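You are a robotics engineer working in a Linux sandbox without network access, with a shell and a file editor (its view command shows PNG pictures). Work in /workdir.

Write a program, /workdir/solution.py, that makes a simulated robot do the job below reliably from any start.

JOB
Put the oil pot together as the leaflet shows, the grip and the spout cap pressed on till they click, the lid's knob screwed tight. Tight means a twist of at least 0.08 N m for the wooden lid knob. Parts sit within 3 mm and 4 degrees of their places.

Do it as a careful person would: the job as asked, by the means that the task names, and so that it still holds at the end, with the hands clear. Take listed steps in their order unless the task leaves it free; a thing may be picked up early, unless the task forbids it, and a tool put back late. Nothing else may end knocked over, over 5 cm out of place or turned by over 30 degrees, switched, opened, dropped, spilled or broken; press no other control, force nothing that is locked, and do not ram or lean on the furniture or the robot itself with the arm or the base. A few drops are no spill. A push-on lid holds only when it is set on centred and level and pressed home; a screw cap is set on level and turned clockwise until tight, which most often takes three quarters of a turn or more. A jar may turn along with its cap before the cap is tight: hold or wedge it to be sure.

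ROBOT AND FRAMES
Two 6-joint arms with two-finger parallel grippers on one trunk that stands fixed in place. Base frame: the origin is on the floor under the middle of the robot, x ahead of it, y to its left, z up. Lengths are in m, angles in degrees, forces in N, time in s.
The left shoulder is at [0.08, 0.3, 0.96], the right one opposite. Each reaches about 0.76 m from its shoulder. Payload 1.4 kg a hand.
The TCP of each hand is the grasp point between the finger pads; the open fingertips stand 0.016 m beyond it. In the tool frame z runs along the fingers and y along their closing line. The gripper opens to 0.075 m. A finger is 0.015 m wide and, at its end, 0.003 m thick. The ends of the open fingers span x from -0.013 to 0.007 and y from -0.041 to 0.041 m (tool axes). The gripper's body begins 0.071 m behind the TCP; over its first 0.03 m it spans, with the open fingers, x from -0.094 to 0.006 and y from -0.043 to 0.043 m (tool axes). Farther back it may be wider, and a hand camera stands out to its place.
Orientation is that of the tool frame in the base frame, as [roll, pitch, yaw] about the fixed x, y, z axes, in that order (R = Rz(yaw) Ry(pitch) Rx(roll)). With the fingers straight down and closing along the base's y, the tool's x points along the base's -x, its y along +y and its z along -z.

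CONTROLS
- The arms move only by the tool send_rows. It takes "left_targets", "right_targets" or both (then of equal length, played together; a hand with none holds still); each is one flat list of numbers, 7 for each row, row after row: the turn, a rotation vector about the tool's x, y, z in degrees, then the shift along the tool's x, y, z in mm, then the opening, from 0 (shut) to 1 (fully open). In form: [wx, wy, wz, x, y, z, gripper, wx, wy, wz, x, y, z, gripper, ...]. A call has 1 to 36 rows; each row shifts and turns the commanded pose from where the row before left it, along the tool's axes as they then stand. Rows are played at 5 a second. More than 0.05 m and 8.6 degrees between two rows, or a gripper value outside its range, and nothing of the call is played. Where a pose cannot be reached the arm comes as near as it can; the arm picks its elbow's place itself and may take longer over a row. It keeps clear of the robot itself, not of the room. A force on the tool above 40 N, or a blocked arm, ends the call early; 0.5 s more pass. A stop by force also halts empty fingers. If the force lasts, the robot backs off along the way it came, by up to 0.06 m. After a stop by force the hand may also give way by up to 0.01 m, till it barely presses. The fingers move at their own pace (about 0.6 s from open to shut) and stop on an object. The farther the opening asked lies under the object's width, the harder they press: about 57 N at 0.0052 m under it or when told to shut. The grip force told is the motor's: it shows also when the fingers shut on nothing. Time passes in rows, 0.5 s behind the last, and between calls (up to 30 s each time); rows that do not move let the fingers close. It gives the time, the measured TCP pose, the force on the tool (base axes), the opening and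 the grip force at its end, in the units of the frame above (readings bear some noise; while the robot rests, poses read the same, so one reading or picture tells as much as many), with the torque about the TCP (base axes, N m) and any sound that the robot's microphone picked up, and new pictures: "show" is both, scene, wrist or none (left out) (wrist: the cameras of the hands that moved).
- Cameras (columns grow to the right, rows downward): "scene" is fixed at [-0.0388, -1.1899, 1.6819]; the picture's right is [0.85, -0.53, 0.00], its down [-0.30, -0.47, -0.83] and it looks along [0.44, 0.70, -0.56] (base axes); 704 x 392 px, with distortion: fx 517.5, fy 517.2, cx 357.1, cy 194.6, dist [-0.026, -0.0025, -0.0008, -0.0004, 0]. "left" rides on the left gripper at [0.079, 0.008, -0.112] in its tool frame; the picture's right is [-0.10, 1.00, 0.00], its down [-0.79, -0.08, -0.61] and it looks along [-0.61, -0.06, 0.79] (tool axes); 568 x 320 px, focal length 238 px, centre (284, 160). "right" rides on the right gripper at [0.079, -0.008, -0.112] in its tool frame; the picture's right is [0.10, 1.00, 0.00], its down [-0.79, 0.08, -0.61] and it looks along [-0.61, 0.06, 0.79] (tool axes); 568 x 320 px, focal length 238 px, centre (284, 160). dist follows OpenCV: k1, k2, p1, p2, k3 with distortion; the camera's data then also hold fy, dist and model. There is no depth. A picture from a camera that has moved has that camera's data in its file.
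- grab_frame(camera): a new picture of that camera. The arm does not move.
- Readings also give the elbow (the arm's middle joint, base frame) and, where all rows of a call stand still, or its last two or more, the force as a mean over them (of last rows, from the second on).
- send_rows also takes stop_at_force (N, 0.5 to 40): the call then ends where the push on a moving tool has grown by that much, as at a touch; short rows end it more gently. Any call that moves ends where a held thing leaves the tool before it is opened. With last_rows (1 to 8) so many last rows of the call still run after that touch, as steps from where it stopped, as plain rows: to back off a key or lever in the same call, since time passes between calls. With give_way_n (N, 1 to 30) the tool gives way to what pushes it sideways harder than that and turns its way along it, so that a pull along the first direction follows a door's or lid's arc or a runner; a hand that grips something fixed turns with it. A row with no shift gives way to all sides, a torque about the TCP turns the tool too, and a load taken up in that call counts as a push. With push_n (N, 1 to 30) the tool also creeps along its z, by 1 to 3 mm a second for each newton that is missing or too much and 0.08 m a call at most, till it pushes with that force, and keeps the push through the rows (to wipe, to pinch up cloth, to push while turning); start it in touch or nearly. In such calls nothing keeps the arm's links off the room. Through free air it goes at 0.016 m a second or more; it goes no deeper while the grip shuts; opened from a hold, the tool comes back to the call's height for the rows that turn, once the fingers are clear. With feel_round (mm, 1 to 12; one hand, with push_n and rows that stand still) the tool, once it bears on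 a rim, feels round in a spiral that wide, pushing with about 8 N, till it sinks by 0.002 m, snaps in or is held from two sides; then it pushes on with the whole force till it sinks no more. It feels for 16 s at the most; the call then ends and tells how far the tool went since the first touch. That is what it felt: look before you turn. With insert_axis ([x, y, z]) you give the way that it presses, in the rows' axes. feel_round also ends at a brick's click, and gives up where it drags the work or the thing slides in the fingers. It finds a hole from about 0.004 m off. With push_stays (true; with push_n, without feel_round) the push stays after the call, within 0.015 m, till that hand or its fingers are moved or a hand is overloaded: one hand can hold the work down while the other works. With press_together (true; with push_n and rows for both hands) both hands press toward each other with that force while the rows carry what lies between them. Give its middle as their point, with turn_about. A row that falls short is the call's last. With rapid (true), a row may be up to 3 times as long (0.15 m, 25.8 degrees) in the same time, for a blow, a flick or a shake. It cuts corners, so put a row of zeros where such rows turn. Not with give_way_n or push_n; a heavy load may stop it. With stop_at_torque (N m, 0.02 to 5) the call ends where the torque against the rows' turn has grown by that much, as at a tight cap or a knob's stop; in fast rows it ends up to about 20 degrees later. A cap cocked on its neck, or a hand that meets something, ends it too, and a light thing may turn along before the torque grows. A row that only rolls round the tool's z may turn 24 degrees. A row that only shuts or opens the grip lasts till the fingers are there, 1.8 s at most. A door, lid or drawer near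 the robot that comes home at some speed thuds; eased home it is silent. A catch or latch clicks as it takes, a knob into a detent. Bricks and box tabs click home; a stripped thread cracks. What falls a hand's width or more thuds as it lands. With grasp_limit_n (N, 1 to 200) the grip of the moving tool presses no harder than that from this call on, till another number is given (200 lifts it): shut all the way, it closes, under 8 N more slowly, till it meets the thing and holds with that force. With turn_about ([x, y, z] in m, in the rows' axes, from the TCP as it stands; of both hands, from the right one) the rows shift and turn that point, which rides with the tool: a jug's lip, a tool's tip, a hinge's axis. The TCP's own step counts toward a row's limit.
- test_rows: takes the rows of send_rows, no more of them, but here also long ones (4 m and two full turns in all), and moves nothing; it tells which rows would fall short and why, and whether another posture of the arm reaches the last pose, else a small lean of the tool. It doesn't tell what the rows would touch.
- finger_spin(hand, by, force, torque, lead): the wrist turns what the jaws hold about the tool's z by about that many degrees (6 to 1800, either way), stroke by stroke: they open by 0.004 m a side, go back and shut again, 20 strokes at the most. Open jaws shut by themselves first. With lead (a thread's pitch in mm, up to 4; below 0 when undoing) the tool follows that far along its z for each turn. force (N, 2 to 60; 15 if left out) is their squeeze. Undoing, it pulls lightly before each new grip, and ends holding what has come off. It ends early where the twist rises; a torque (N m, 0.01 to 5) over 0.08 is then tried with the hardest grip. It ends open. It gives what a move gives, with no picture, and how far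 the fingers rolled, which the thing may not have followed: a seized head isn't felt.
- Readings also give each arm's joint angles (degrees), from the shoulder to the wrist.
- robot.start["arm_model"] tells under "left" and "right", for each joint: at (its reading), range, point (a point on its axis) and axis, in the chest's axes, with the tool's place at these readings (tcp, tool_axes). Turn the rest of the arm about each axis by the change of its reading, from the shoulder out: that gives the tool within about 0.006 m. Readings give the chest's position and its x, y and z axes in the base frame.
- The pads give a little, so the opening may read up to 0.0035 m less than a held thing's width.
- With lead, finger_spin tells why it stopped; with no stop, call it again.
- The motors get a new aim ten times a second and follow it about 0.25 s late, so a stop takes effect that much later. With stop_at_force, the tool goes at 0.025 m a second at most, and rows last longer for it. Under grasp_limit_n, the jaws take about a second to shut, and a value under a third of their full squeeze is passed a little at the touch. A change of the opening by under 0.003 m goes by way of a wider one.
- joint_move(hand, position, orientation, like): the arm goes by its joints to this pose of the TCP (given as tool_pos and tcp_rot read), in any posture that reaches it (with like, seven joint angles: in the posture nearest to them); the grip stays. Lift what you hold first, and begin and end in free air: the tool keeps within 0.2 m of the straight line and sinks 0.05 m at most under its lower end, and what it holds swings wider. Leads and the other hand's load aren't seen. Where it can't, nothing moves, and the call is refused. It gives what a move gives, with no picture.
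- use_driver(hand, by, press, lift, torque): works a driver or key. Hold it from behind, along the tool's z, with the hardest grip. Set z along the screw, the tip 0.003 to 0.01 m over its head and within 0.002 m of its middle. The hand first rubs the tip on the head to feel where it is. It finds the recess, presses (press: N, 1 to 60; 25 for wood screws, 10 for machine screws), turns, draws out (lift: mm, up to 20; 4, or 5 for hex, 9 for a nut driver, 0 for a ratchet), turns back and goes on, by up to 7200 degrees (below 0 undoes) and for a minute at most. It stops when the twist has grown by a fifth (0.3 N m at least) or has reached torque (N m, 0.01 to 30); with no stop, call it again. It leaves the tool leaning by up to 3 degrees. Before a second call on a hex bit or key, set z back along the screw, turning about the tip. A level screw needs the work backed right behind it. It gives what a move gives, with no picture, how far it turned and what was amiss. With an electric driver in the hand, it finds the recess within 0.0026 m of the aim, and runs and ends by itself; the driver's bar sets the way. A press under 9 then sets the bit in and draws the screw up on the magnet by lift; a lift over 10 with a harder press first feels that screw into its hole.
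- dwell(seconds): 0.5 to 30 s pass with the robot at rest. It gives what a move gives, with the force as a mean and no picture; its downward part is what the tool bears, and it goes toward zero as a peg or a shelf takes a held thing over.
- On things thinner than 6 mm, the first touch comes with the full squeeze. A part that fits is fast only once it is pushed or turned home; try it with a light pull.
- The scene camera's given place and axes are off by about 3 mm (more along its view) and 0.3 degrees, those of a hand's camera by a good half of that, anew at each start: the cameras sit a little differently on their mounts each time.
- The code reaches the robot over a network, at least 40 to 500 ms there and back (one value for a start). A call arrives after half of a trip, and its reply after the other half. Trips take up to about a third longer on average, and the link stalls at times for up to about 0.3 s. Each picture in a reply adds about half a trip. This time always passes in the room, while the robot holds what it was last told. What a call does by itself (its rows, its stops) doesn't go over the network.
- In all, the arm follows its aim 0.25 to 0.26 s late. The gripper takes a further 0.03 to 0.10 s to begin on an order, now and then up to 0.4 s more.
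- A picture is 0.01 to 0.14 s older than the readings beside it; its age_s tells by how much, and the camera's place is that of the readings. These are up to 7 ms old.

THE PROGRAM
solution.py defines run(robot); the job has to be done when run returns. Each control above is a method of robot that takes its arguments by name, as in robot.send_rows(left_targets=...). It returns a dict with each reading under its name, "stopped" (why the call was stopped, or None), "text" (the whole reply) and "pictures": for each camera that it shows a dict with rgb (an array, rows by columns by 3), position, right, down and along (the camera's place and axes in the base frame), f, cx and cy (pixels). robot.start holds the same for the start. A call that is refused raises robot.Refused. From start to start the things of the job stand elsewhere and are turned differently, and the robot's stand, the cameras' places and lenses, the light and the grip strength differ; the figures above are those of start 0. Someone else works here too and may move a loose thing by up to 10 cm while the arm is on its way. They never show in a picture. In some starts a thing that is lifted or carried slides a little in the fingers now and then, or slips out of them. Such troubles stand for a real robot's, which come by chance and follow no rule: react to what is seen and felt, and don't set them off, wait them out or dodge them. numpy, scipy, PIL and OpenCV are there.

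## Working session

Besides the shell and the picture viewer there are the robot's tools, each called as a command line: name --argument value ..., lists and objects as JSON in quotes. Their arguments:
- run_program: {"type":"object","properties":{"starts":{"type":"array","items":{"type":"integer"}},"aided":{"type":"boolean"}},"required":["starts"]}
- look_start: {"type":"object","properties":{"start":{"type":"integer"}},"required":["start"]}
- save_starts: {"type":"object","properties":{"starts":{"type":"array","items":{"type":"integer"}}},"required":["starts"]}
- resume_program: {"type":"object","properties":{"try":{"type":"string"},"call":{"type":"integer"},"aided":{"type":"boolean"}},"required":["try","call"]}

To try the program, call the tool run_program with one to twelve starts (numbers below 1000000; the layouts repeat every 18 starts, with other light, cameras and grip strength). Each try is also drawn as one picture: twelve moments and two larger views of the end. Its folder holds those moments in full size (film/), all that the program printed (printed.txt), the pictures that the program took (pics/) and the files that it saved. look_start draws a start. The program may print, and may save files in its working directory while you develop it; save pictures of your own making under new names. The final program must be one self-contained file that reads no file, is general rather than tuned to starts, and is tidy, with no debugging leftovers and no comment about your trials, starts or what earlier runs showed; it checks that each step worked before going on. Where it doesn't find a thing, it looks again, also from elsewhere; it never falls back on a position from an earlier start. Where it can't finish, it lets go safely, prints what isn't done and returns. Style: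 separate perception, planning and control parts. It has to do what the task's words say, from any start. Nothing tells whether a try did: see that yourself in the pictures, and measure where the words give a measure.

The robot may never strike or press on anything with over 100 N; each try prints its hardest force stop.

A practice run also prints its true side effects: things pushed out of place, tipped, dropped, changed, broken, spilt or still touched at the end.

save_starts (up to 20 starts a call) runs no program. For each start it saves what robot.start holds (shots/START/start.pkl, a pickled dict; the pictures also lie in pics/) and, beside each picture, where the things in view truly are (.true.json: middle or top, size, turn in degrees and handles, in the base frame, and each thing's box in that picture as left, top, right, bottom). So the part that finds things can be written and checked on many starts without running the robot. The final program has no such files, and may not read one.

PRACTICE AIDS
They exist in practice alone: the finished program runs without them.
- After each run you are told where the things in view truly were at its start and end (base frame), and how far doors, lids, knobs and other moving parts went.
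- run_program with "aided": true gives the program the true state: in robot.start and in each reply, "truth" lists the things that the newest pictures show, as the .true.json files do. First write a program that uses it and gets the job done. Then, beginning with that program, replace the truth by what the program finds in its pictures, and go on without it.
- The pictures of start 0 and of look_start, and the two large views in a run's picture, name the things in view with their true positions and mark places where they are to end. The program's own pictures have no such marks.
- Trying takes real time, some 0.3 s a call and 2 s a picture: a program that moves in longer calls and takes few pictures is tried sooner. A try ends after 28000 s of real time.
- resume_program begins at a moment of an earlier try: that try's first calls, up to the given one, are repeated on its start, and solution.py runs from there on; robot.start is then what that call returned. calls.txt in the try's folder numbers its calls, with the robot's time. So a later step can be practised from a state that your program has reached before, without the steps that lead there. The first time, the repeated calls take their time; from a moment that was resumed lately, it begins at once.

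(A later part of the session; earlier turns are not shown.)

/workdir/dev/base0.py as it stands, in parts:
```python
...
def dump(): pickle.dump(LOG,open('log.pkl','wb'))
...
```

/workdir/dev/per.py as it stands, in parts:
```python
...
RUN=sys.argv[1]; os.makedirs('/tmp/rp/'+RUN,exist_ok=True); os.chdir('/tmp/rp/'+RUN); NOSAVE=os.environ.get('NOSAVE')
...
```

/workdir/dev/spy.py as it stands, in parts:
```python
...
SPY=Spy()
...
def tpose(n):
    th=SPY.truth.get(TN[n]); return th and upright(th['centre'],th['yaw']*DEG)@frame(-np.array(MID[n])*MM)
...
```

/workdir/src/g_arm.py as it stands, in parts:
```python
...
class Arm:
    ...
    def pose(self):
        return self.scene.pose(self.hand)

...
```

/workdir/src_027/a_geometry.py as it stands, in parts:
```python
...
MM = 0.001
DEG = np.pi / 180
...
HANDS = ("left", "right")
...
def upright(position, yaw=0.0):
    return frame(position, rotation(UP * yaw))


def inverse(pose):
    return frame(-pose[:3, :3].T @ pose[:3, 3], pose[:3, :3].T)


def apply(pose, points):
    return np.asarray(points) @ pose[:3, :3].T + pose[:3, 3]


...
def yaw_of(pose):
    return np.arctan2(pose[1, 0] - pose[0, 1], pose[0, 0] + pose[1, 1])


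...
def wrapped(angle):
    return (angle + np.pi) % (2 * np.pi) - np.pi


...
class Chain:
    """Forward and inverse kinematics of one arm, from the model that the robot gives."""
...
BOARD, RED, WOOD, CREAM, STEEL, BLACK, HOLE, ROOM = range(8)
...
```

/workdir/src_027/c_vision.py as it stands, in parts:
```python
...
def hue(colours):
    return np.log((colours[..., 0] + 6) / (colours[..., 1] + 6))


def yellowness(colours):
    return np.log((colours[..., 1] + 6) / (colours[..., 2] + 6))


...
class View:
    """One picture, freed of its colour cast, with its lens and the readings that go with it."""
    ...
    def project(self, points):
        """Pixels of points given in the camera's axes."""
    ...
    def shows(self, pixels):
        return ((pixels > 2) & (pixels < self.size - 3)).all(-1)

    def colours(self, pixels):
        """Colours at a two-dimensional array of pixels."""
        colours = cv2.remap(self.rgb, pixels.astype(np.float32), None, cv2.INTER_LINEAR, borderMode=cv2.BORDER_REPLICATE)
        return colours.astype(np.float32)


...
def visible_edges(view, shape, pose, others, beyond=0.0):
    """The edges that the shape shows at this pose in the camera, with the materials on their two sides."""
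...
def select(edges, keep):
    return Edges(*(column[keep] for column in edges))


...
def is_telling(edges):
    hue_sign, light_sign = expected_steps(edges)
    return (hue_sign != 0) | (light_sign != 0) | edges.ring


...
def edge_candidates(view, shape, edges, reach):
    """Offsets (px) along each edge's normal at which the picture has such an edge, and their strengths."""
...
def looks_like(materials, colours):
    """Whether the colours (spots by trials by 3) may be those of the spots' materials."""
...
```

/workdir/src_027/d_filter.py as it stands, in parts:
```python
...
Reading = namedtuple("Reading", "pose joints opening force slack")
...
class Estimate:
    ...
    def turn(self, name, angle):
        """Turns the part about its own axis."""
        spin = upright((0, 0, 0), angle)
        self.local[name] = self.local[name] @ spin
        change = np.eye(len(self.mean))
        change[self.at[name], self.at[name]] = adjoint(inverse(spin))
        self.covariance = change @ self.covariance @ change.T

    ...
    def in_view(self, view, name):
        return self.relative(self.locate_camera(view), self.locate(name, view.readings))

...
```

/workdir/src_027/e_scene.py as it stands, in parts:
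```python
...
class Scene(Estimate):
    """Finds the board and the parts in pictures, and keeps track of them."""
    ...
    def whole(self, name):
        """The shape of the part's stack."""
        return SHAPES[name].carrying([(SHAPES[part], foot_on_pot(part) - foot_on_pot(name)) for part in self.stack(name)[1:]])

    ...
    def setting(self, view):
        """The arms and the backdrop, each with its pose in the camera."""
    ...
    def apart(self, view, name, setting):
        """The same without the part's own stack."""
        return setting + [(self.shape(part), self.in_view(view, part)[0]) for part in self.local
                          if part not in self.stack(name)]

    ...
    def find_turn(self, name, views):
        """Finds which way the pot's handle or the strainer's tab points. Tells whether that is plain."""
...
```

```bash
cd /workdir && cat src/c_vision.py; sed -n 1,28p src/b_shapes.py
```

```text
# ======================================================================================
# Perception: pictures and edge fitting
# ======================================================================================

# log(red / green) of each material; shadows hardly change it.
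HUE = np.array([-0.32, 1.1, 0.42, 0.06, 0.02, 0.0, 0.0, 0.08])

Edges = namedtuple("Edges", "points pixels normals sides ring scale")
Fit = namedtuple("Fit", "pose information gradient share count sought likeness")


def hue(colours):
    return np.log((colours[..., 0] + 6) / (colours[..., 1] + 6))


def yellowness(colours):
    return np.log((colours[..., 1] + 6) / (colours[..., 2] + 6))


def lightness(colours):
    return np.log(colours.mean(-1) + 10)


def is_green(colours):
    red, yellow = hue(colours), yellowness(colours)
    return (red < -0.08) & (yellow > 0.05) & (yellow - red > 0.34)


def is_glaring(colours):
    return colours.min(-1) > 240


def colour_cast(rgb, otherwise):
    """How much redder and less blue than in white light the picture shows the green board, if it shows it."""
    colours = cv2.resize(rgb, None, fx=0.25, fy=0.25, interpolation=cv2.INTER_AREA).astype(float)
    green = colours[is_green(colours) & (colours.max(-1) < 245)]
    return np.median(hue(green) + yellowness(green)) / 2 + 0.012 if len(green) > 150 else otherwise


class View:
    """One picture, freed of its colour cast, with its lens and the readings that go with it."""

    def __init__(self, camera, picture, readings, last_cast):
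        self.camera, self.readings = camera, readings
        rgb = np.ascontiguousarray(picture["rgb"], np.uint8)
        self.cast = colour_cast(rgb, last_cast)
        unclipped = np.clip((255.0 - rgb.min(-1, keepdims=True)) / 40, 0, 1)
        self.rgb = np.clip(rgb * np.exp(self.cast * unclipped * [-1, 0, 1]), 0, 255).round().astype(np.uint8)
        self.size = np.array(self.rgb.shape[1::-1])
        self.focal = np.array([picture["f"], picture.get("fy", picture["f"])])
        self.centre = np.array([picture["cx"], picture["cy"]]) - 0.5
        self.distortion = picture.get("dist")
        axes = np.column_stack([picture["right"], picture["down"], picture["along"]])
        self.told_pose = step_to_pose(pose_to_step(frame(picture["position"], axes)))

    def project(self, points):
        """Pixels of points given in the camera's axes."""
        xy = points[..., :2] / np.maximum(points[..., 2:], 0.005)
        if self.distortion is not None:
            k1, k2, p1, p2, k3 = self.distortion
            xy = np.clip(xy, -1.8, 1.8)
            x, y, r2 = xy[..., 0], xy[..., 1], (xy ** 2).sum(-1)
            bounded = np.minimum(r2, 3.0)
            gain = 1 + bounded * (k1 + bounded * (k2 + bounded * k3))
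            xy = np.stack([x * gain + 2 * p1 * x * y + p2 * (r2 + 2 * x * x),
                           y * gain + 2 * p2 * x * y + p1 * (r2 + 2 * y * y)], -1)
        return xy * self.focal + self.centre

    def rays(self, pixels):
        """Directions, in the camera's axes, of these pixels."""
        rays = np.c_[(pixels - self.centre) / self.focal, np.ones(len(pixels))]
        for _ in range(4):
            rays[:, :2] += (pixels - self.project(rays)) / self.focal
        return rays

    def lattice(self, spacing):
        """Pixels spread evenly over the picture, as rows by columns by 2."""
        return np.stack(np.meshgrid(*(np.arange(0, size, spacing) + (spacing - 1) / 2 for size in self.size)), -1)

    def shows(self, pixels):
        return ((pixels > 2) & (pixels < self.size - 3)).all(-1)

    def colours(self, pixels):
        """Colours at a two-dimensional array of pixels."""
        colours = cv2.remap(self.rgb, pixels.astype(np.float32), None, cv2.INTER_LINEAR, borderMode=cv2.BORDER_REPLICATE)
        return colours.astype(np.float32)


def cast_all(placed, rays):
    """Depth and material of the nearest of the (shape, pose in the camera) along each ray."""
    hits = [shape.cast(inverse(pose)[:3, 3], rays @ pose[:3, :3]) for shape, pose in placed]
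    depth, material = (np.array(column) for column in zip(*hits))
    return depth.min(0), material[depth.argmin(0), np.arange(len(rays))]


def visible_edges(view, shape, pose, others, beyond=0.0):
    """The edges that the shape shows at this pose in the camera, with the materials on their two sides."""
    pixel = max(pose[2, 3], 0.08) / view.focal[0]
    outline = shape.outline(inverse(pose)[:3, 3], 2.5 * pixel)
    points, tangents, ring = (column[length(outline[0][:, :2]) >= beyond] for column in outline)
    seen, tangents = apply(pose, points), tangents @ pose[:3, :3].T
    across = np.cross(tangents, seen)
    across /= length(across)[:, None]
    depth, material = cast_all([(shape, pose)] + others, np.vstack([seen - 1e-4 * across, seen + 1e-4 * across]))
    buried = ((1 - depth.reshape(2, -1)) * length(seen)).min(0)
    keep = (buried < np.where(ring, 3, 0.5) * MM) & (seen[:, 2] > 0.04)
    pixels = view.project(seen)
    along = view.project(seen + 1e-4 * tangents) - pixels
    sideways = (view.project(seen + 1e-4 * across) - pixels) / 1e-4
    normals = along[:, ::-1] * [1, -1] / (length(along)[:, None] + 1e-12)
    scale = (normals * sideways).sum(1)
    edges = Edges(points, pixels, normals * np.sign(scale)[:, None], material.reshape(2, -1).T, ring, np.abs(scale))
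    return select(edges, keep)


def select(edges, keep):
    return Edges(*(column[keep] for column in edges))


def expected_steps(edges):
    """Signs of the steps in hue and in lightness across each edge, 0 where they are not known."""
    change = HUE[edges.sides[:, 1]] - HUE[edges.sides[:, 0]]
    hole = edges.sides == HOLE
    darker = hole | (edges.sides == BLACK) & (edges.sides[:, ::-1] == CREAM)
    return np.sign(change) * (np.abs(change) > 0.2) * ~(edges.ring | hole.any(1)), 1.0 * darker[:, 0] - darker[:, 1]


def is_telling(edges):
    hue_sign, light_sign = expected_steps(edges)
    return (hue_sign != 0) | (light_sign != 0) | edges.ring


def edge_strength(edges, before, middle, after):
    """From 0 to 1, how well the colours across each edge (edges by trials by 3) match what it should show."""
    hue_sign, light_sign = (sign[:, None] for sign in expected_steps(edges))
    hue_before, hue_after = hue(before), hue(after)
    light_step = lightness(after) - lightness(before)
    warm = HUE[edges.sides].max(1)[:, None]
    warm_seen = np.maximum(hue_before, hue_after)
    by_hue = np.clip(hue_sign * (hue_after - hue_before) / (0.14 + 0.22 * warm) - 0.3, 0, 1)
    by_hue *= np.where(warm > 0.2, warm_seen > 0.1 * warm, np.abs(warm_seen) < 0.28)
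    by_light = np.clip(light_sign * light_step / 0.4 - 0.3, 0, 1)
    by_shade = np.clip(np.abs(light_step) / 0.25 - 0.25, 0, 0.7)
    redder = (hue(middle) - warm_seen) * (0.5 + middle[..., 1] / 150)  # glare makes the ring pale
    by_ring = np.clip(redder / 0.06 - 0.2, 0, 1) * (hue(middle) > -0.06)
    return np.where(edges.ring[:, None], by_ring, np.where(hue_sign, by_hue, np.where(light_sign, by_light, by_shade)))


def edge_candidates(view, shape, edges, reach):
    """Offsets (px) along each edge's normal at which the picture has such an edge, and their strengths."""
    pad = 10
    offsets = np.arange(-2 * reach - pad, 2 * reach + pad + 1) / 2
    across = edges.pixels[:, None] + offsets[:, None] * edges.normals[:, None]
    along = (edges.normals[:, ::-1] * [1, -1])[:, None]
    colours = sum(view.colours(across + k * along) for k in (-1, 0, 1)) / 3
    slopes = gaussian_filter1d(colours, 1.3, axis=1, order=1)
    colours = gaussian_filter1d(colours, 0.7, axis=1)
    rows, columns = np.arange(len(across))[:, None], np.arange(pad - 1, len(offsets) - pad + 1)
    response = length(slopes)[:, columns]
    half = np.zeros((len(across), 1), int)
    if edges.ring.any():
        half[edges.ring, 0] = np.clip(np.round(edges.scale[edges.ring] * shape.ring[2]), 2, 5)
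        redder = slopes[..., 0] - slopes[..., 1]
        both = np.sqrt(np.maximum(redder[rows, columns - half], 0) * np.maximum(-redder[rows, columns + half], 0))
        response = np.where(edges.ring[:, None], both, response)
    left, middle, right = response[:, :-2], response[:, 1:-1], response[:, 2:]
    peak = (middle > left) & (middle >= right)
    columns = columns[1:-1]
    strength = edge_strength(edges, colours[rows, columns - half - 3], colours[:, columns], colours[rows, columns + half + 3])
    return offsets[columns] + peak * 0.25 * (right - left) / np.maximum(2 * middle - left - right, 1e-6), strength * peak


def pose_jacobian(view, pose, edges):
    """How each edge moves along its normal (px) with a shift and turn of the part in its own axes."""
    seen = apply(pose, edges.points)
    slope = np.stack([((view.project(seen + 1e-5 * axis) - edges.pixels) * edges.normals).sum(1)
                      for axis in pose[:3, :3].T], 1) / 1e-5
    return np.hstack([slope, np.cross(edges.points, slope)])


def best_shift(edges, telling, strength, reach):
    """Each edge's offset (px) under the shift of the whole outline that meets most candidates."""
    grid = np.array(list(itertools.product(np.arange(-reach, reach + 1), repeat=2)))
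    grid = grid[length(grid) <= reach]
    blurred = gaussian_filter1d(maximum_filter1d(strength[telling], 5, axis=1), 1.5, axis=1)
    index = np.round(2 * (edges.normals[telling] @ grid.T + reach)).astype(int)
    score = np.take_along_axis(blurred, index, 1).sum(0) * (1 - 0.15 * length(grid) / reach)
    return edges.normals @ grid[score.argmax()]


def fit_shape(view, shape, guess, covariance, others, reach, sure=False):
    """Fits the shape's pose in the camera to the picture, starting within reach (px) of the guess.

    Where the part is sure to be there, mere changes of shade will do if it shows few edges of colour.
    """
    prior = np.zeros((7, 7))
    prior[:6, :6], prior[6, 6] = np.linalg.inv(covariance), 1 / 0.2 ** 2  # the last is the outline's bleed, px
    pose = guess
    for stage, widths in enumerate(((3.0, 2.5, 2.0, 1.5), (1.5, 1.1, 0.8), (0.8, 0.7, 0.7))):
        edges = visible_edges(view, shape, pose, others)
        edges = select(edges, view.shows(edges.pixels))
        telling = is_telling(edges)
        telling |= sure and telling.sum() < 0.2 * len(telling)
        if telling.sum() < 8:
            return None
        offsets, strength = edge_candidates(view, shape, edges, reach + 3 if stage == 0 else 5)
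        jacobian = np.c_[pose_jacobian(view, pose, edges), expected_steps(edges)[0]]
        to_guess = np.r_[pose_to_step(inverse(pose) @ guess), 0]
        expected = best_shift(edges, telling, strength[:, 6:-6], reach) if stage == 0 else np.zeros(len(telling))
        trust = np.where(edges.ring, 2.0, np.where(telling, 1.0, 0.5 * (stage > 0))) / 0.7 ** 2
        for width in widths:
            nearness = np.exp(-0.5 * ((offsets - expected[:, None]) / width) ** 2)
            liking = strength * nearness
            found = offsets[np.arange(len(offsets)), liking.argmax(1)]
            weighted = jacobian.T * liking.max(1) * trust / max(1.0, width ** 2)
            information, gradient = weighted @ jacobian, weighted @ found
            step = np.linalg.solve(information + prior, gradient + prior @ to_guess)
            expected = jacobian @ step
        pose = pose @ step_to_pose(step[:6])
    met = telling & (liking.max(1) > 0.25)
    glare = is_glaring(view.colours(edges.pixels[:, None] + edges.normals[:, None] * [[-2], [2]])).any(1)
    sought = np.where(edges.ring & glare & ~met, 0.3, telling).sum()
    likeness = (nearness * (strength > 0.1)).max(1).sum() / (len(met) + 5)  # by all edges, even faint ones
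    gradient = gradient - information[:, :6] @ step[:6]
    bleed = information[:6, 6] / (information[6, 6] + prior[6, 6])
    return Fit(pose, information[:6, :6] - np.outer(bleed, information[6, :6]), gradient[:6] - bleed * gradient[6],
               met.sum() / sought, met.sum(), sought, likeness)


def face_spots(shape, pose, others):
    """Points (camera's axes) spread over what the shape shows of itself, and their materials."""
    skin = apply(pose, shape.skin(12))
    flat = skin[:, :2] / np.maximum(skin[:, 2:], 0.02)
    shares = np.array(list(itertools.product(np.linspace(0.16, 0.84, 6), repeat=2)))
    rays = np.c_[flat.min(0) + shares * np.ptp(flat, axis=0), np.ones(len(shares))]
    depth, material = cast_all([(shape, pose)], rays)
    keep = depth < (cast_all(others, rays)[0] if others else np.inf)
    return rays[keep] * depth[keep, None], material[keep]


def looks_like(materials, colours):
    """Whether the colours (spots by trials by 3) may be those of the spots' materials."""
    red, yellow = hue(colours), yellowness(colours)
    grey, bright = np.abs(red - 0.05) < 0.22, colours.mean(-1)
    pink = (red > 0.13) & (yellow < 0.3 * red) & (bright > 100)
    tests = np.stack([red < -0.17, (red > 0.4) & (red > 1.3 * yellow) | pink,
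                      (red > 0.16) & (red < 0.8) & (yellow > 0.6 * red),
                      grey & (bright > 45), grey & (yellow < 0.28), grey & (bright < 85), red > -0.17])
    return tests[materials, np.arange(len(materials))]


def colour_share(view, shape, pose, others):
    """The share of the shape's face that has its colours, and the share that is in sight."""
    spots, materials = face_spots(shape, pose, others)
    pixels = view.project(spots)
    shown = view.shows(pixels)
    if not shown.any():
        return 0.0, 0.0
    matches = looks_like(materials, view.colours(pixels[:, None]))[shown]
    return matches.mean(), shown.sum() / len(face_spots(shape, pose, [])[0])


def score_shifts(view, shape, pose, shifts, is_free):
    """How well the picture shows the shape at each of many small shifts (camera's axes) of its pose."""
    scores = np.zeros(len(shifts))
    spots, materials = face_spots(shape, pose, [])
    if len(spots) < 8:
        return scores
    pixels = view.project(spots[:, None] + shifts)
    free = is_free(pixels)
    coloured = (looks_like(materials, view.colours(pixels)) & free).sum(0) / np.maximum(free.sum(0), 1)
    likely = (free.mean(0) > 0.55) & (coloured > 0.65)
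    if not likely.any():
        return scores
    edges = visible_edges(view, shape, pose, [])
    telling = np.flatnonzero(is_telling(edges))
    if len(telling) < 8:
        return scores
    edges = select(edges, telling[::1 + len(telling) // 50])
    pixels = view.project(apply(pose, edges.points)[:, None] + shifts[likely])
    free, normals = is_free(pixels), edges.normals[:, None] * np.where(edges.ring, 1.3, 0.8)[:, None, None]
    before, after = view.colours(pixels - 3 * normals), view.colours(pixels + 3 * normals)
    strength = np.max([edge_strength(edges, before, view.colours(pixels + k * normals), after) for k in (-1, 0, 1)], 0)
    scores[likely] = coloured[likely] * (strength * free).sum(0) / (0.8 * free.sum(0) + 0.2 * len(free))
    return scores


def bore(radius, depth):
    return (0, depth), (radius, depth, HOLE), (radius, 0, HOLE)


SHAPES = {
    "pot": Shape([profile(CREAM, (0, 0), (55, 0), (57.9, 3), (57.9, 99), (56, 99), (56, 3), (0, 3)),
                  profile(STEEL, (0, 0), (4.6, 0), (4.6, 17), (12, 17), (12, 21.6), (4.8, 21.6), (4.8, 60.4),
                          (0, 60.4), x=97),
                  profile(CREAM, (0, 60), (7.6, 60), (7.6, 78.3), (11, 78.3), (11, 82.3), (7, 82.3), (7, 91.5),
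                          (5.6, 93.3), (4.4, 93.3), (0, 93.3, BLACK), x=-84.2)],
                 plates=[(57, 88, -8, 8, 19.3)], ring=(57, 98.9, 3)),
    "cup": Shape([profile(RED, (0, 0), (30.4, 0), (30.4, 32), (51.4, 32), (52.6, 33.7), (52.6, 57.6), (59.6, 57.6),
                          (59.6, 58.6), (51.4, 58.6), (51.4, 78), (50.6, 78), (50.6, 32.6), (30, 32.4), (30, 1),
                          (0, 1))]),
    "cartridge": Shape([profile(CREAM, (0, 0), (25, 0), (27.9, 2), (27.9, 9), (27.9, 34.3, BLACK), (27.9, 40.5),
                                (0, 40.5))]),
    "strainer": Shape([profile(STEEL, (0, 0), (29.5, 0), (48.4, 23), (55.5, 23), (55.5, 23.7), (47.6, 23.7),
                               (30.9, 2.2), (0, 2.2))], plates=[(-11.2, 11.2, -82, -54, 23.7)]),
    "grip": Shape([profile(WOOD, *bore(5, 40), (13.9, 0), (13.9, 60.8), (9.1, 66), (0, 66))]),
    "knob": Shape([profile(WOOD, *bore(3, 10), (10.6, 0), (10.6, 12), (16.9, 13), (16.9, 22), (13, 26), (0, 26))]),
    "cap": Shape([profile(RED, *bore(7.5, 12), (10.9, 0), (10.9, 15.7), (9.1, 18), (0, 18))]),
    "lid": Shape([profile(CREAM, (0, 0), (43, 0), (43, 8.1), (55.4, 8.1), (11.7, 16.3), (11.7, 25.6, STEEL),
                          (2.8, 25.6, STEEL), (2.8, 35, STEEL), (0, 35, STEEL))], ring=(55.4, 8.1, 2)),
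}

# Where each part goes, in the leaflet's order: on which part, the place of its foot there, how far it slides in,
# and how proud it may seem to stand once it is set on.
Seat = namedtuple("Seat", "carrier foot depth proud")
```

```bash
cd /workdir && export OMP_NUM_THREADS=1; cat dev/ov.py; cat mont.py; ls runs/028_start118/pics/*.png | head -16 | xargs -n1 basename | tr '\n' ' '; P=runs/028_start118/pics; python mont.py pics/m.png 2 1.4 $P/014_right.png $P/019_right.png $P/021_right.png $P/023_right.png
```

```text
exec(open('/workdir/dev/off.py').read())
def views(run):
    L,P=pickle.load(open(f'/workdir/runs/{run}/spy.pkl' if '/' not in run else run+'/spy.pkl','rb'))
    N={r['n']:r for r in L}; out={}
    for p in P:
        v=View(p['cam'],N[p['n']]['pictures'][p['cam']],None,0); h=Hull.__new__(Hull); h.planes,h.first=p['arms'][:2]
        out[p['i']]=(v,p['P'],(h,p['arms'][2]))
    return out
if __name__=='__main__':
    V=views(sys.argv[1]); ims=[]
    for a in sys.argv[2:]:
        i,*n=a.split(':'); v,P,arms=V[int(i)]; raw='raw' in n; n=[k for k in n if k!='raw']
        S=3 if n else 1.4
        im=overlay(v,[(SHAPES[k],T) for k,T in P.items()],S,[arms]) if not raw else cv2.resize(v.rgb.astype(np.uint8),None,fx=S,fy=S,interpolation=cv2.INTER_CUBIC)
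        if n:
            c=v.project(apply(P[n[0]],UP*SHAPES[n[0]].height/2))*S; x=int(np.clip(c[0]-320,0,im.shape[1]-640)); y=int(np.clip(c[1]-260,0,im.shape[0]-520)); im=im[y:y+520,x:x+640]
        im=np.ascontiguousarray(im[::-1,::-1] if v.camera!='scene' else im); cv2.putText(im,a,(5,20),0,0.7,(255,0,255),2); ims.append(im)
    save(ims,'ov.png',3 if ims[0].shape[1]<700 and len(ims)>4 else 2)
#!/usr/bin/env python3
"""mont.py out cols scale [rot] files..."""
import sys
from PIL import Image, ImageDraw
out,cols,scale=sys.argv[1],int(sys.argv[2]),float(sys.argv[3])
fs=sys.argv[4:]; rot=False; crop=None
if fs[0]=='rot': rot=True; fs=fs[1:]
if fs[0].startswith('crop='): crop=[int(v) for v in fs[0][5:].split(',')]; fs=fs[1:]
ims=[]
for f in fs:
    im=Image.open(f).convert('RGB')
    if crop: im=im.crop(crop)
    if rot: im=im.rotate(180)
    im=im.resize((int(im.width*scale),int(im.height*scale)),Image.LANCZOS)
    ImageDraw.Draw(im).text((3,3),'/'.join(f.split('/')[-3:]),fill=(255,255,0)); ims.append(im)
w=max(i.width for i in ims);h=max(i.height for i in ims)
W=Image.new('RGB',(w*cols,h*((len(ims)+cols-1)//cols)))
for i,im in enumerate(ims): W.paste(im,((i%cols)*w,(i//cols)*h))
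W.save(out)
000_left.png 000_right.png 000_scene.png 004_scene.png 006_left.png 009_left.png 012_left.png 016_right.png 019_right.png 022_right.png 027_right.png 030_right.png 033_right.png 037_right.png 040_right.png 050_right.png Traceback (most recent call last):
  File "/workdir/mont.py", line 11, in <module>
    im=Image.open(f).convert('RGB')
       ~~~~~~~~~~^^^
    fp = builtins.open(filename, "rb")
FileNotFoundError: [Errno 2] No such file or directory: 'runs/028_start118/pics/014_right.png'
```

```bash
cd /workdir && export OMP_NUM_THREADS=1; python dev/ov.py 028_start118 5:strainer:raw 7:strainer:raw 8:strainer:raw 9:strainer:raw
```

```text
(no output)
```

View /workdir/pics/ov.png

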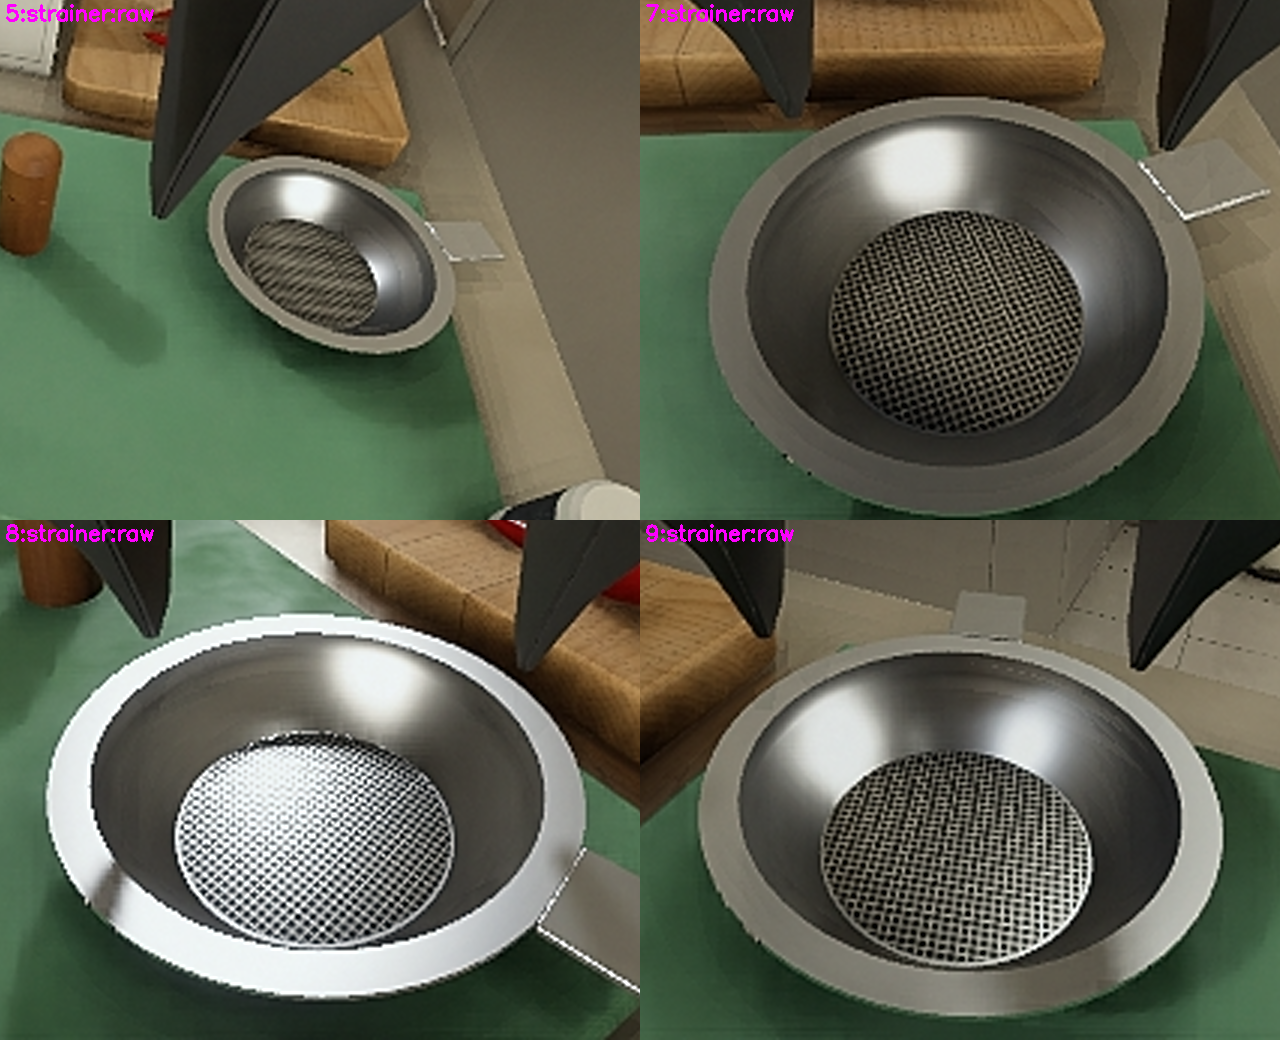

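```bash
cd /workdir && cat dev/per.py; cat dev/all.sh; sed -n 1,175p dev/spy.py | cut -c1-260 | grep -n -E "ops|checkpoint|ck_|def keep|spy.pkl" ; ls dev; grep -n "class Backdrop" -A28 src/a_geometry.py
```

```text
# per.py RUN [stop call]: perception-only replay of the recorded scene operations with the present source
import sys,pickle,glob,os
RUN=sys.argv[1]; os.makedirs('/tmp/rp/'+RUN,exist_ok=True); os.chdir('/tmp/rp/'+RUN); NOSAVE=os.environ.get('NOSAVE')
for f in sorted(glob.glob(os.environ.get('SRC','/workdir/src')+'/[a-z]_*.py'))+['/workdir/dev/spy.py']: exec(compile(open(f).read(),f,'exec'))
L,_=pickle.load(open(f'/workdir/runs/{RUN}/spy.pkl','rb')); N={r['n']:r for r in L}; ops=pickle.load(open(f'/workdir/runs/{RUN}/ops.pkl','rb'))
STOP=int(sys.argv[2]) if len(sys.argv)>2 else 1e9
TRACE[0]=sys.stdout; SPY.start=L[0]; SPY.Refused=KeyError
ck=L[0].get('ck')
if ck: SPY.start=ck['start']
job=Job(SPY); sc=job.scene
if ck: restore(job,ck)
FITS=[]
wrap(Scene,'fuse',lambda self,r,view,name,fit,*a:SPY.quiet or FITS.append(dict(n=SPY.n,i=self.views.index(view),cam=view.camera,name=name,fit=tuple(fit),s=self.surprise,ok=r,root=self.root(name),told=view.told_pose,rd={h:tuple(x) for h,x in view.readings.items()},true=tpose(name),est=self.pose(name))))
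if os.path.exists('/workdir/dev/patch.py'): exec(open('/workdir/dev/patch.py').read())
ERR=[]; HELD={}
for name,args,n,unsure in ops:
    if n>STOP: break
    SPY.n=n; SPY.see(N[n]); SPY.t=N[n].get('time_s') or SPY.t
    a=[(sc.views[x[1]] if x[0]=='view' else [sc.views[i] for i in x[1]] if x[0]=='views' else N[x[1]]) if isinstance(x,tuple) and isinstance(x[0],str) else x for x in args]
    if name=='add_view': a[1]=a[1]['pictures'][a[0]]
    if name=='make_sure' and a[0] in unsure and a[0] in sc.unsure: sc.unsure[a[0]]=min(unsure[a[0]],sc.unsure[a[0]])
    try: r=(globals().get('op_'+name) or getattr(sc,name))(*a)
    except KeyError as e: say('KEYERROR',name,e); continue
    if name=='slacken' and a[1:]==[0.3] and tpose('pot') is not None:
        p=a[0]; e=(apply(sc.pose(p),np.array(MID[p])*MM)-SPY.truth[TN[p]]['centre'])-(apply(sc.pose('pot'),foot_on_pot(p))-apply(tpose('pot'),foot_on_pot(p)))
        HELD.setdefault(p,[]).append((length(e[:2])*1000,e[2]*1000,abs(tilt_of(sc.pose(p))/DEG-SPY.truth[TN[p]]['tilt'])))
    if name=='study':
        for p in ('cup','strainer','lid','knob'):
            if r.get(p) and sc.root(p)=='pot' and tpose(p) is not None:
                m=pose_to_step(inverse(tpose('pot')@frame(foot_on_pot(p)))@tpose(p))/U; e=sc.misfit(p)/U
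                ERR.append((p,sc.root('lid')=='pot',*(e-m)[[0,1,2,5]])); say('   SITS',p,e,tmis(p))
s=np.array([f['s'] for f in FITS]); print('SUM',RUN,'fits',len(s),'median %.1f mean(clip70) %.2f'%(np.median(s),np.minimum(s,70).mean()),'>20:',(s>20).sum(),'>70:',(s>70).sum())
for p,l in(('cup',0),('cup',1),('strainer',0),('strainer',1),('lid',1),('knob',1)):
    e=np.array([x[2:] for x in ERR if x[:2]==(p,l)])
    if len(e): print('SUM  ',p,l,len(e),'mean',e.mean(0)[:3+(p=='strainer')],'rms',np.sqrt((e**2).mean(0))[:3+(p=='strainer')])
print('HELD',RUN,*[p[:3]+' %.1f,%.1f,t%.0f'%v[:2][-1] for p,v in HELD.items()])
for h in HANDS: print('SUM  ',h,*[(k[1],(sc.mean[v]/(U if k[1]=='foot' else DEG)).round(1).tolist()) for k,v in sc.at.items() if k[0]==h and k[1]!='play'])
if not NOSAVE: pickle.dump((L,SPY.pics),open('spy.pkl','wb')); pickle.dump(FITS,open('fits.pkl','wb'))
#!/bin/bash
# all.sh SRC PATTERN STOP runs...
export OMP_NUM_THREADS=1 SRC=$1 NOSAVE=1; P=$2; S=$3; shift 3
printf '%s\n' "$@" | xargs -P2 -I{} sh -c "python /workdir/dev/per.py {} $S 2>&1 | grep '$P'" | sort
22:            odd=[l for l in r['text'].split('\n') if l.strip() and not l.startswith(('time_s','left_','right_','chest','truth','stops so far','head pan','left joints allow','right joints allow'))]
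59:def keep(self,view):
74:wrap(Arm,'back_off',lambda self,r:say('  backoff',self.hand,self.pose[:3,3]*1000))
88:wrap(Job,'slide',lambda self,r,name:say('SLID',r,name,self.scene.pose(name)[:3,3]*1000),lambda self,name:(checkpoint(self,'slide'),say('SLIDE',name,self.scene.pose(name)[:3,3]*1000)))
101:wrap(Job,'recover',lambda self,r:checkpoint(self,'rec'),lambda self:say('SETBACK',traceback.format_exc().strip().split('\n')[-1][:200]))
113:for _n in 'note add_view find_board study search_missing make_sure search search_seat pick_up slacken loosen place leave_on_board stir lose disbelieve leave_on_pot leave_shifted doubt find_turn'.split():
116:def checkpoint(job,tag):
129:    if self.step: checkpoint(self,f'step {self.step}')
142:    pickle.dump((SPY.log,SPY.pics),open('spy.pkl','wb')); pickle.dump(OPS,open('ops.pkl','wb'))
all.sh
ba0.py
base0.py
boxfit.py
calls.py
dry.py
e1.py
e2.py
e3.py
e4.py
edit.py
em.py
fin.sh
fit0.py
fr.py
geo.py
geolib.py
held.py
jba.pkl
jba.py
kin.py
lie.py
lies
light.py
lm.py
off.py
ov.py
par.json
patch.py
patch017.py
patch_old.py
per.py
pot.py
replay.py
resume.txt
s5.py
sb.sh
scr.sh
spy.py
spy_old.py
stiff.py
stiff2.npy
stiff2.py
strokes.py
sur.py
t1.py
t2.py
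t3.py
t4.py
t5.py
t6.py
t7.py
t8.py
t9.py
torq.py
upto2.py
x1.py
x2.py
x3.py
x4.py
zoom.py
```

```bash
cd /workdir && export OMP_NUM_THREADS=1; cat dev/patch.py | head; sed -n 42,95p src/b_shapes.py; sed -n 1,22p src/a_geometry.py; grep -n "class Shape" -A95 src/a_geometry.py; ls runs/*/ops.pkl | wc -l; du -sh runs; df -h /workdir /tmp | tail -2
```

```text
if os.environ.get('LIE'):
    _fl=Scene.find_lie
    def fl(self,name,views):
        if name in('cap','knob') and views:
            s=copy.copy(self); s.__dict__={k:v for k,v in self.__dict__.items() if k not in('chains','views')}
            d=dict(s.__dict__); d['readings']={h:tuple(x) for h,x in d['readings'].items()}
            vs=[dict(v.__dict__,readings={h:tuple(x) for h,x in v.readings.items()}) for v in views[:3]]
            os.makedirs('/workdir/dev/lies',exist_ok=True)
            pickle.dump((d,vs,{k:v for k,v in SPY.start.items() if k!='pictures'},name,SPY.truth[TN[name]]),open(f'/workdir/dev/lies/{RUN}_{SPY.n}_{name}.pkl','wb'))
        return _fl(self,name,views)
# Cuts through a finger from its tip back, in tool axes (mm): z, the far edge's x and the thickness.
FINGER_CUTS = np.array([(16, -6, 2.5), (-10, -30, 6), (-30, -53, 13.5), (-50, -92, 21), (-70, -94, 21)]) * MM
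FINGER_EDGE = 6.5 * MM
TIP_CORNERS = np.array([(x, 0, FINGER_CUTS[0, 0]) for x in (FINGER_CUTS[0, 1], FINGER_EDGE)])
PAD = np.array([-1, 0, 11]) * MM
PALM = np.array(list(itertools.product((-94, 4), (-44, 44), (-62, -100)))) * MM
MOTOR = np.array(list(itertools.product((-74, -14), (-30, 30), (-100, -200)))) * MM
CAMERA = np.array([79, 0, -112]) * MM


def hand_pieces(opening):
    """The hand as convex pieces of eight corners, the fingertips first."""
    fingers = [np.array([((cut[1], FINGER_EDGE)[near], side * (opening / 2 + outer * cut[2]), cut[0])
                         for near in (0, 1) for outer in (0, 1) for cut in FINGER_CUTS[i:i + 2]])
               for i in range(len(FINGER_CUTS) - 1) for side in (-1, 1)]
    return fingers + [PALM, MOTOR]


def cube(half):
    return np.array(list(itertools.product((-half, half), repeat=3)))


class Hull:
    """A dark body made of convex pieces, each given by its corners."""

    def __init__(self, pieces):
        planes = [np.unique(ConvexHull(piece).equations.round(6), axis=0) for piece in pieces]
        self.first = np.cumsum([0] + [len(some) for some in planes[:-1]])
        self.planes = np.vstack(planes) - [0, 0, 0, 1.5 * MM]

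    def cast(self, origin, rays):
        """How far along each ray it first meets the body, and the material there."""
        closing = rays @ self.planes[:, :3].T + 1e-12
        t = -(self.planes[:, :3] @ origin + self.planes[:, 3]) / closing
        enter = np.maximum.reduceat(np.where(closing < 0, t, -np.inf), self.first, axis=1)
        leave = np.minimum.reduceat(np.where(closing > 0, t, np.inf), self.first, axis=1)
        depth = np.where((enter > 0) & (enter < leave), enter, np.inf).min(1)
        return depth, np.where(np.isfinite(depth), BLACK, BOARD)


class Backdrop:
    """What shows behind all else: the board, given by its lowest and highest x and y, and the room."""

    DEPTH = 100.0

    def __init__(self, board):
        self.low, self.high = board[0] + 6 * MM, board[1] - 6 * MM

    def cast(self, origin, rays):
        spots = origin[:2] + rays[:, :2] * (BOARD_TOP - origin[2]) / np.minimum(rays[:, 2:], -1e-9)
        on_board = ((spots > self.low) & (spots < self.high)).all(1)
        return np.full(len(rays), self.DEPTH), np.where(on_board, BOARD, ROOM)


"""Assemble the strainer oil pot in the leaflet's order.

Geometry:   rigid transforms, the arms' kinematics and the shapes of the parts.
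Perception: fits the shapes to picture edges; one filter holds the parts' poses and the arms' errors.
Planning:   chooses hands, grasps and paths that are in reach and clear of things.
Control:    moves the hands, and carries out and checks the steps of the job.
"""
import contextlib
import copy
import functools
import itertools
import re
from collections import namedtuple

import cv2
import numpy as np
from scipy.ndimage import gaussian_filter1d, maximum_filter1d
from scipy.spatial import ConvexHull, cKDTree
from scipy.spatial.transform import Rotation

# ======================================================================================
# Geometry
178:class Shape:
179-    """A part as turned profiles about upright axes, level plates and a thin red ring, given in mm.
180-
181-    The part's origin is the middle of its foot. A profile is (x of its axis, corners); it runs
182-    outward along the bottom and back along the top, each corner being (radius, height, material
183-    of the face that ends there). A plate is (x from, x to, y from, y to, height).
184-    A ring is (radius, height, width).
185-    """
186-
187-    def __init__(self, profiles, plates=(), ring=None):
188-        faces = [(x, a[0], a[1], b[0] - a[0], b[1] - a[1] or 0.05, b[2])
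189-                 for x, corners in profiles for a, b in zip(corners, corners[1:])]
190-        self.x, self.r, self.z, self.dr, self.dz = np.array(faces)[:, :5].T * MM
191-        self.material = np.array(faces)[:, 5].astype(int)
192-        self.plates = np.reshape(plates, (-1, 5)) * MM
193-        self.ring = None if ring is None else np.array(ring) * MM
194-        self.radius = self.r.max()
195-        self.height = (self.z + self.dz).max()
196-        self.extent = max((np.abs(self.x) + self.r).max(), np.abs(self.plates[:, :4]).max(initial=0) + MM)
197-        self.design = profiles, plates, ring
198-        self.body = Shape([item for item in profiles if item[0] == 0], ring=ring) if plates else self
199-
200-    def carrying(self, riders):
201-        """The shape together with the round bodies of others, each given with the place (m) of its foot."""
202-        profiles, plates, ring = self.design
203-        more = [(round(foot[0] / MM, 1), [(r, z + foot[2] / MM, material) for r, z, material in rider.design[0][0][1]])
204-                for rider, foot in riders]
205-        return Shape(profiles + more, plates, ring)
206-
207-    def distance(self, points):
208-        """How far the points are from the shape's skin."""
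209-        out, up = np.hypot(points[:, :1] - self.x, points[:, 1:2]) - self.r, points[:, 2:] - self.z
210-        along = np.clip((out * self.dr + up * self.dz) / (self.dr ** 2 + self.dz ** 2), 0, 1)
211-        nearest = np.hypot(out - along * self.dr, up - along * self.dz).min(1)
212-        for x0, x1, y0, y1, z in self.plates:
213-            nearest = np.minimum(nearest, length(points - np.clip(points, [x0, y0, z], [x1, y1, z])))
214-        return nearest
215-
216-    def skin(self, count=24):
217-        """Points on the shape's rims and corners."""
218-        angle = np.linspace(0, 2 * np.pi, count, endpoint=False)[:, None]
219-        rims = np.stack([self.x + self.r * np.cos(angle), self.r * np.sin(angle), self.z + 0 * angle], -1)
220-        corners = [(x, y, plate[4]) for plate in self.plates for x in plate[:2] for y in plate[2:4]]
221-        return np.vstack([rims.reshape(-1, 3), np.reshape(corners, (-1, 3))])
222-
223-    def cast(self, origin, rays):
224-        """How far along each ray it first meets the shape, and the material there."""
225-        depth, material = np.full(len(rays), np.inf), np.full(len(rays), BOARD)
226-        to_middle = UP * self.height / 2 - origin
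227-        close = length(np.cross(rays, to_middle)) < length(rays) * np.hypot(self.extent, self.height / 2)
228-        if not close.any():
229-            return depth, material
230-        dx, dy, dz = rays[close].T[:, :, None]
231-        ox, oy, oz = origin[0] - self.x, origin[1], origin[2] - self.z
232-        slope = self.dr / self.dz
233-        radius = self.r + slope * oz
234-        a = dx * dx + dy * dy - (slope * dz) ** 2
235-        b = ox * dx + oy * dy - radius * slope * dz
236-        with np.errstate(invalid="ignore", divide="ignore"):
237-            root = np.sqrt(b * b - a * (ox * ox + oy * oy - radius * radius))
238-            t = np.stack([(-b - root) / a, (-b + root) / a])
239-            along = (oz + t * dz) / self.dz
240-            t = np.where((t > 0) & (along >= 0) & (along <= 1), t, np.inf).min(0)
241-            flat = (self.plates[:, 4] - origin[2]) / dz
242-        px, py = origin[0] + flat * dx, origin[1] + flat * dy
243-        x0, x1, y0, y1 = self.plates[:, :4].T
244-        t = np.hstack([t, np.where((flat > 0) & (px > x0) & (px < x1) & (py > y0) & (py < y1), flat, np.inf)])
245-        depth[close] = t.min(1)
246-        material[close] = np.r_[self.material, [STEEL] * len(self.plates)][t.argmin(1)]
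247-        return depth, np.where(np.isfinite(depth), material, BOARD)
248-
249-    def outline(self, eye, spacing):
250-        """Points and tangents of all that may show as an edge from the eye, and which lie on the ring."""
251-        normal = np.stack([self.dz, -self.dr]) / np.hypot(self.dr, self.dz)
252-        pieces = []
253-
254-        def circle(x, r, z):
255-            angle = np.linspace(0, 2 * np.pi, max(8, int(2 * np.pi * r / spacing)), endpoint=False)
256-            out = np.c_[np.cos(angle), np.sin(angle), 0 * angle]
257-            return r * out + [x, 0, z], out
258-
259-        def line(a, b):
260-            count = int(round(length(b - a) / spacing))
261-            share = (np.arange(count)[:, None] + 0.5) / max(count, 1)
262-            pieces.append((a + share * (b - a), np.tile((b - a) / length(b - a), (count, 1))))
263-
264-        for i, (x, r, z) in enumerate(zip(self.x, self.r, self.z)):
265-            if r > 0 and (self.ring is None or length(self.ring[:2] - [r, z]) > self.ring[2]):
266-                points, out = circle(x, r, z)
267-                outward, upward = ((eye - points) * out).sum(1), eye[2] - z
268-                before, after = (normal[0, k] * outward + normal[1, k] * upward > 0 for k in (i - 1, i))
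269-                marked = self.material[i] != self.material[i - 1] or normal[:, i] @ normal[:, i - 1] < 0.85
270-                glancing = r + self.dr[i] == 0 and upward < 0.45 * length(eye[:2])  # such a top may mirror the light
271-                keep = (before != after) & ~(after & glancing) | (before & marked)
272-                pieces.append((points[keep], np.cross(UP, out[keep])))
273-            if abs(normal[0, i]) > 0.05:
57
6.0G	runs
/dev/vda        252G  8.3G   73G  11% /
/dev/vda        252G  8.3G   73G  11% /
```

```bash
cd /workdir && export OMP_NUM_THREADS=1; cat dev/lie.py | head -30; cat >> dev/patch.py <<'E'
if os.environ.get('TURN'):
    _ft=Scene.find_turn
    def ft(self,name,views):
        if views and tpose(name) is not None:
            d={k:v for k,v in self.__dict__.items() if k not in('chains','views')}; d['readings']={h:tuple(x) for h,x in d['readings'].items()}
            vs=[dict(v.__dict__,readings={h:tuple(x) for h,x in v.readings.items()}) for v in views]
            os.makedirs('/workdir/dev/turns',exist_ok=True)
            pickle.dump((d,vs,{k:v for k,v in SPY.start.items() if k!='pictures'},name,tpose(name),tpose('pot')),open(f'/workdir/dev/turns/{RUN}_{SPY.n}_{name}.pkl','wb'))
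        return _ft(self,name,views)
    Scene.find_turn=ft
E
ls -d runs/*/ | tr '\n' ' ' | sed 's/runs\///g; s/_start/_/g; s/\///g' | cut -c600-; (TURN=1 nohup bash dev/all.sh /workdir/src " turn " 9999 $(for r in runs/028* runs/027*; do basename $r; done) > /tmp/turns.txt 2>&1 &)
```

```text
import sys,pickle,glob,os
for f in sorted(glob.glob('/workdir/src/[a-z]_*.py')): exec(compile(open(f).read(),f,'exec'))
np.set_printoptions(suppress=True,linewidth=220,precision=2)
def load(f):
    d,vs,start,name,th=pickle.load(open(f,'rb'))
    sc=Scene({h:Chain(start,h) for h in HANDS}); sc.__dict__.update(d); sc.readings={h:Reading(*x) for h,x in d['readings'].items()}
    views=[]
    for v in vs:
        w=View.__new__(View); w.__dict__.update(v); w.readings={h:Reading(*x) for h,x in v['readings'].items()}; views.append(w)
    sc.views=views
    return sc,name,views,th
if __name__=='__main__':
  for f in sorted(glob.glob('/workdir/dev/lies/*'+(sys.argv[1] if len(sys.argv)>1 else '')+'*.pkl')):
    self,name,views,th=load(f)
    _ip=is_plain; P=[]
    def is_plain(*a): P.extend(a[:2]); return _ip(*a)
    r=self.find_lie(name,views); p=self.pose(name); is_plain=_ip; print(os.path.basename(f),th['tilt'],len(views),r,np.array(P),'tilt %.0f head %.0f'%(tilt_of(p)/DEG,np.arctan2(p[1,2],p[0,2])/DEG)); continue
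    views=[(v,self.setting(v)) for v in views]
    spot,out=self.floor(self.middle(name)),[]
    for way in resting_ways(name):
        trial=copy.copy(self); trial.mean,trial.covariance,trial.local=self.mean.copy(),self.covariance.copy(),dict(self.local)
        trial.set_down(name,shifted(way,spot),6)
        for view,setting in views: trial.confirm(view,name,setting,12)
        m=np.zeros(7)
        for view,setting in views:
            fit=trial.fit(view,name,setting,2)
            if fit:
                e=visible_edges(view,SHAPES[name],fit.pose,trial.around(view,name,setting)); e=select(e,view.shows(e.pixels)); t=is_telling(e); hole=(e.sides==HOLE).any(1)
                off,st=edge_candidates(view,SHAPES[name],e,3); fine=((st>0.1)*np.exp(-0.5*(off/0.7)**2)).max(1)
                m+=[fit.count,fit.sought,fine[t].sum(),fine[~t].sum(),(~t).sum(),fine[hole].sum(),hole.sum()]
8_143 028_144 028_146 028_148 028_151 028_155 
```

```bash
cd /workdir && export OMP_NUM_THREADS=1; cat > dev/turn.py <<'E'
# turn.py PATTERN: per-turn raw features of each recorded find_turn call -> dev/turns/*.feat
import sys,pickle,glob,os
for f in sorted(glob.glob('/workdir/src/[a-z]_*.py')): exec(compile(open(f).read(),f,'exec'))
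np.set_printoptions(suppress=True,linewidth=220,precision=2)
def load(f):
    d,vs,start,name,tp,tpot=pickle.load(open(f,'rb'))
    sc=Scene({h:Chain(start,h) for h in HANDS}); sc.__dict__.update(d); sc.readings={h:Reading(*x) for h,x in d['readings'].items()}
    views=[]
    for v in vs:
        w=View.__new__(View); w.__dict__.update(v); w.readings={h:Reading(*x) for h,x in v['readings'].items()}; views.append(w)
    sc.views=views
    return sc,name,views,tp
if __name__=='__main__':
  for f in sorted(sum((glob.glob('/workdir/dev/turns/*'+a+'*.pkl') for a in sys.argv[1:]),[])):
    self,name,views,tp=load(f)
    _ip=is_plain; P=[]
    def is_plain(*a): P.extend(a[:2]); P.append(_ip(*a)); return True
    self.find_turn(name,views); is_plain=_ip
    print(os.path.basename(f)[:-4].replace('_start',' '),'on' if self.carrier[name] else '',len(views),'PLAIN' if P[2] else '-','%.1f %.1f'%tuple(P[:2]),'err %.1f'%(yaw_of(inverse(tp)@self.pose(name))/DEG))
E
sleep 420; ls dev/turns | wc -l; python dev/turn.py 028_start118_??_str 028_start118_25?_str
```

```text
70
028 118_17_strainer  5 - 7.1 6.1 err -1.0
028 118_19_strainer  6 - 8.6 7.6 err 95.0
028 118_21_strainer  7 - 12.4 8.8 err -1.0
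028 118_23_strainer  7 - 14.8 9.8 err 89.0
```

```bash
cd /workdir && export OMP_NUM_THREADS=1; cat > /tmp/tf.py <<'E'
exec(open('/workdir/dev/turn.py').read().split("if __name__")[0])
self,name,views,tp=load(sys.argv[1])
shape=self.whole(name); turns=np.arange(0,360,3)*DEG; err=wrapped(turns+yaw_of(inverse(tp)@self.pose(name)))/DEG
x0,x1,y0,y1,z=shape.plates[0]; spots=np.array([(x,y,z) for x in np.linspace(x0,x1,5)[1:-1] for y in np.linspace(y0,y1,5)[1:-1]])
F=np.zeros((len(views),len(turns),8))
for k,view in enumerate(views):
    pose, others = self.in_view(view, name)[0], self.apart(view, name, self.setting(view))
    for i,turn in enumerate(turns):
        T=pose @ upright((0, 0, 0), turn)
        edges = visible_edges(view, shape, T, others, shape.radius + 4 * MM); edges = select(edges, view.shows(edges.pixels))
        if len(edges.points):
            offsets, strength = edge_candidates(view, shape, edges, 2); strength = (strength * (1 - 0.1 * offsets ** 2)).max(1); t=is_telling(edges)
            c=view.colours(view.project(apply(T,spots))[:,None])
            F[k,i]=strength[t].sum(),t.sum(),strength[~t].sum(),(~t).sum(),looks_like(np.full(9,STEEL),c).mean(),np.median(hue(c)),np.median(yellowness(c)),np.median(c)
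S=(F[...,0]-.2*F[...,1]+.6*(F[...,2]-.25*F[...,3])).sum(0)
seen=[]
for i in np.argsort(-S):
    if all(abs(wrapped(turns[i]-turns[j]))>12*DEG for j in seen):
        seen.append(i); print('err',err[i].round(),S[i].round(1)); print(F[:,i])
    if len(seen)==3: break
E
python /tmp/tf.py dev/turns/028_start118_23_strainer.pkl
```

```text
err 89.0 14.8
[[ 0.    0.   10.61 25.    0.    0.38  0.61 34.  ]
 [ 0.    0.   20.3  39.    0.    0.37  0.61 29.  ]
 [ 0.    0.   14.12 38.    0.    0.39  0.62 25.  ]
 [ 0.    0.    0.    0.    0.    0.    0.    0.  ]
 [ 0.    0.    5.35 11.    0.    0.4   0.65 29.  ]
 [ 0.    0.    5.54 10.    0.    0.36  0.61 60.  ]
 [ 0.    0.    1.77  9.    1.    0.07  0.18 83.  ]]
err 104.0 9.8
[[ 0.    0.   11.91 39.    0.11  0.34  0.53 44.  ]
 [ 0.    0.   16.92 39.    0.    0.29  0.39 25.  ]
 [ 0.    0.    6.59 18.    0.11  0.42  0.54 19.  ]
 [ 0.    0.    3.8   8.    0.33  0.23  0.33 32.  ]
 [ 0.    0.    2.62  4.    0.22  0.3   0.48 43.  ]
 [ 0.    0.    3.55 10.    0.    0.36  0.52 43.  ]
 [ 0.    1.    2.75  8.    0.56 -0.14  0.21 94.  ]]
err -1.0 8.0
[[  5.4   13.     3.38  22.     1.     0.04   0.13 104.  ]
 [  0.     0.    14.6   39.     1.     0.02   0.12 119.  ]
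 [  0.     0.     3.66  31.     1.     0.05   0.14 123.  ]
 [  0.9    1.     6.81  17.     1.     0.03   0.13 104.  ]
 [  0.     0.     4.16  18.     1.     0.04   0.13 138.  ]
 [  0.     0.     0.     0.     0.     0.     0.     0.  ]
 [  2.96   3.     4.15   6.     1.    -0.01   0.04 131.  ]]
```

```bash
cd /workdir && sleep 560; pgrep -f per.py | wc -l; ls dev/turns | wc -l
```

```text
0
94
```

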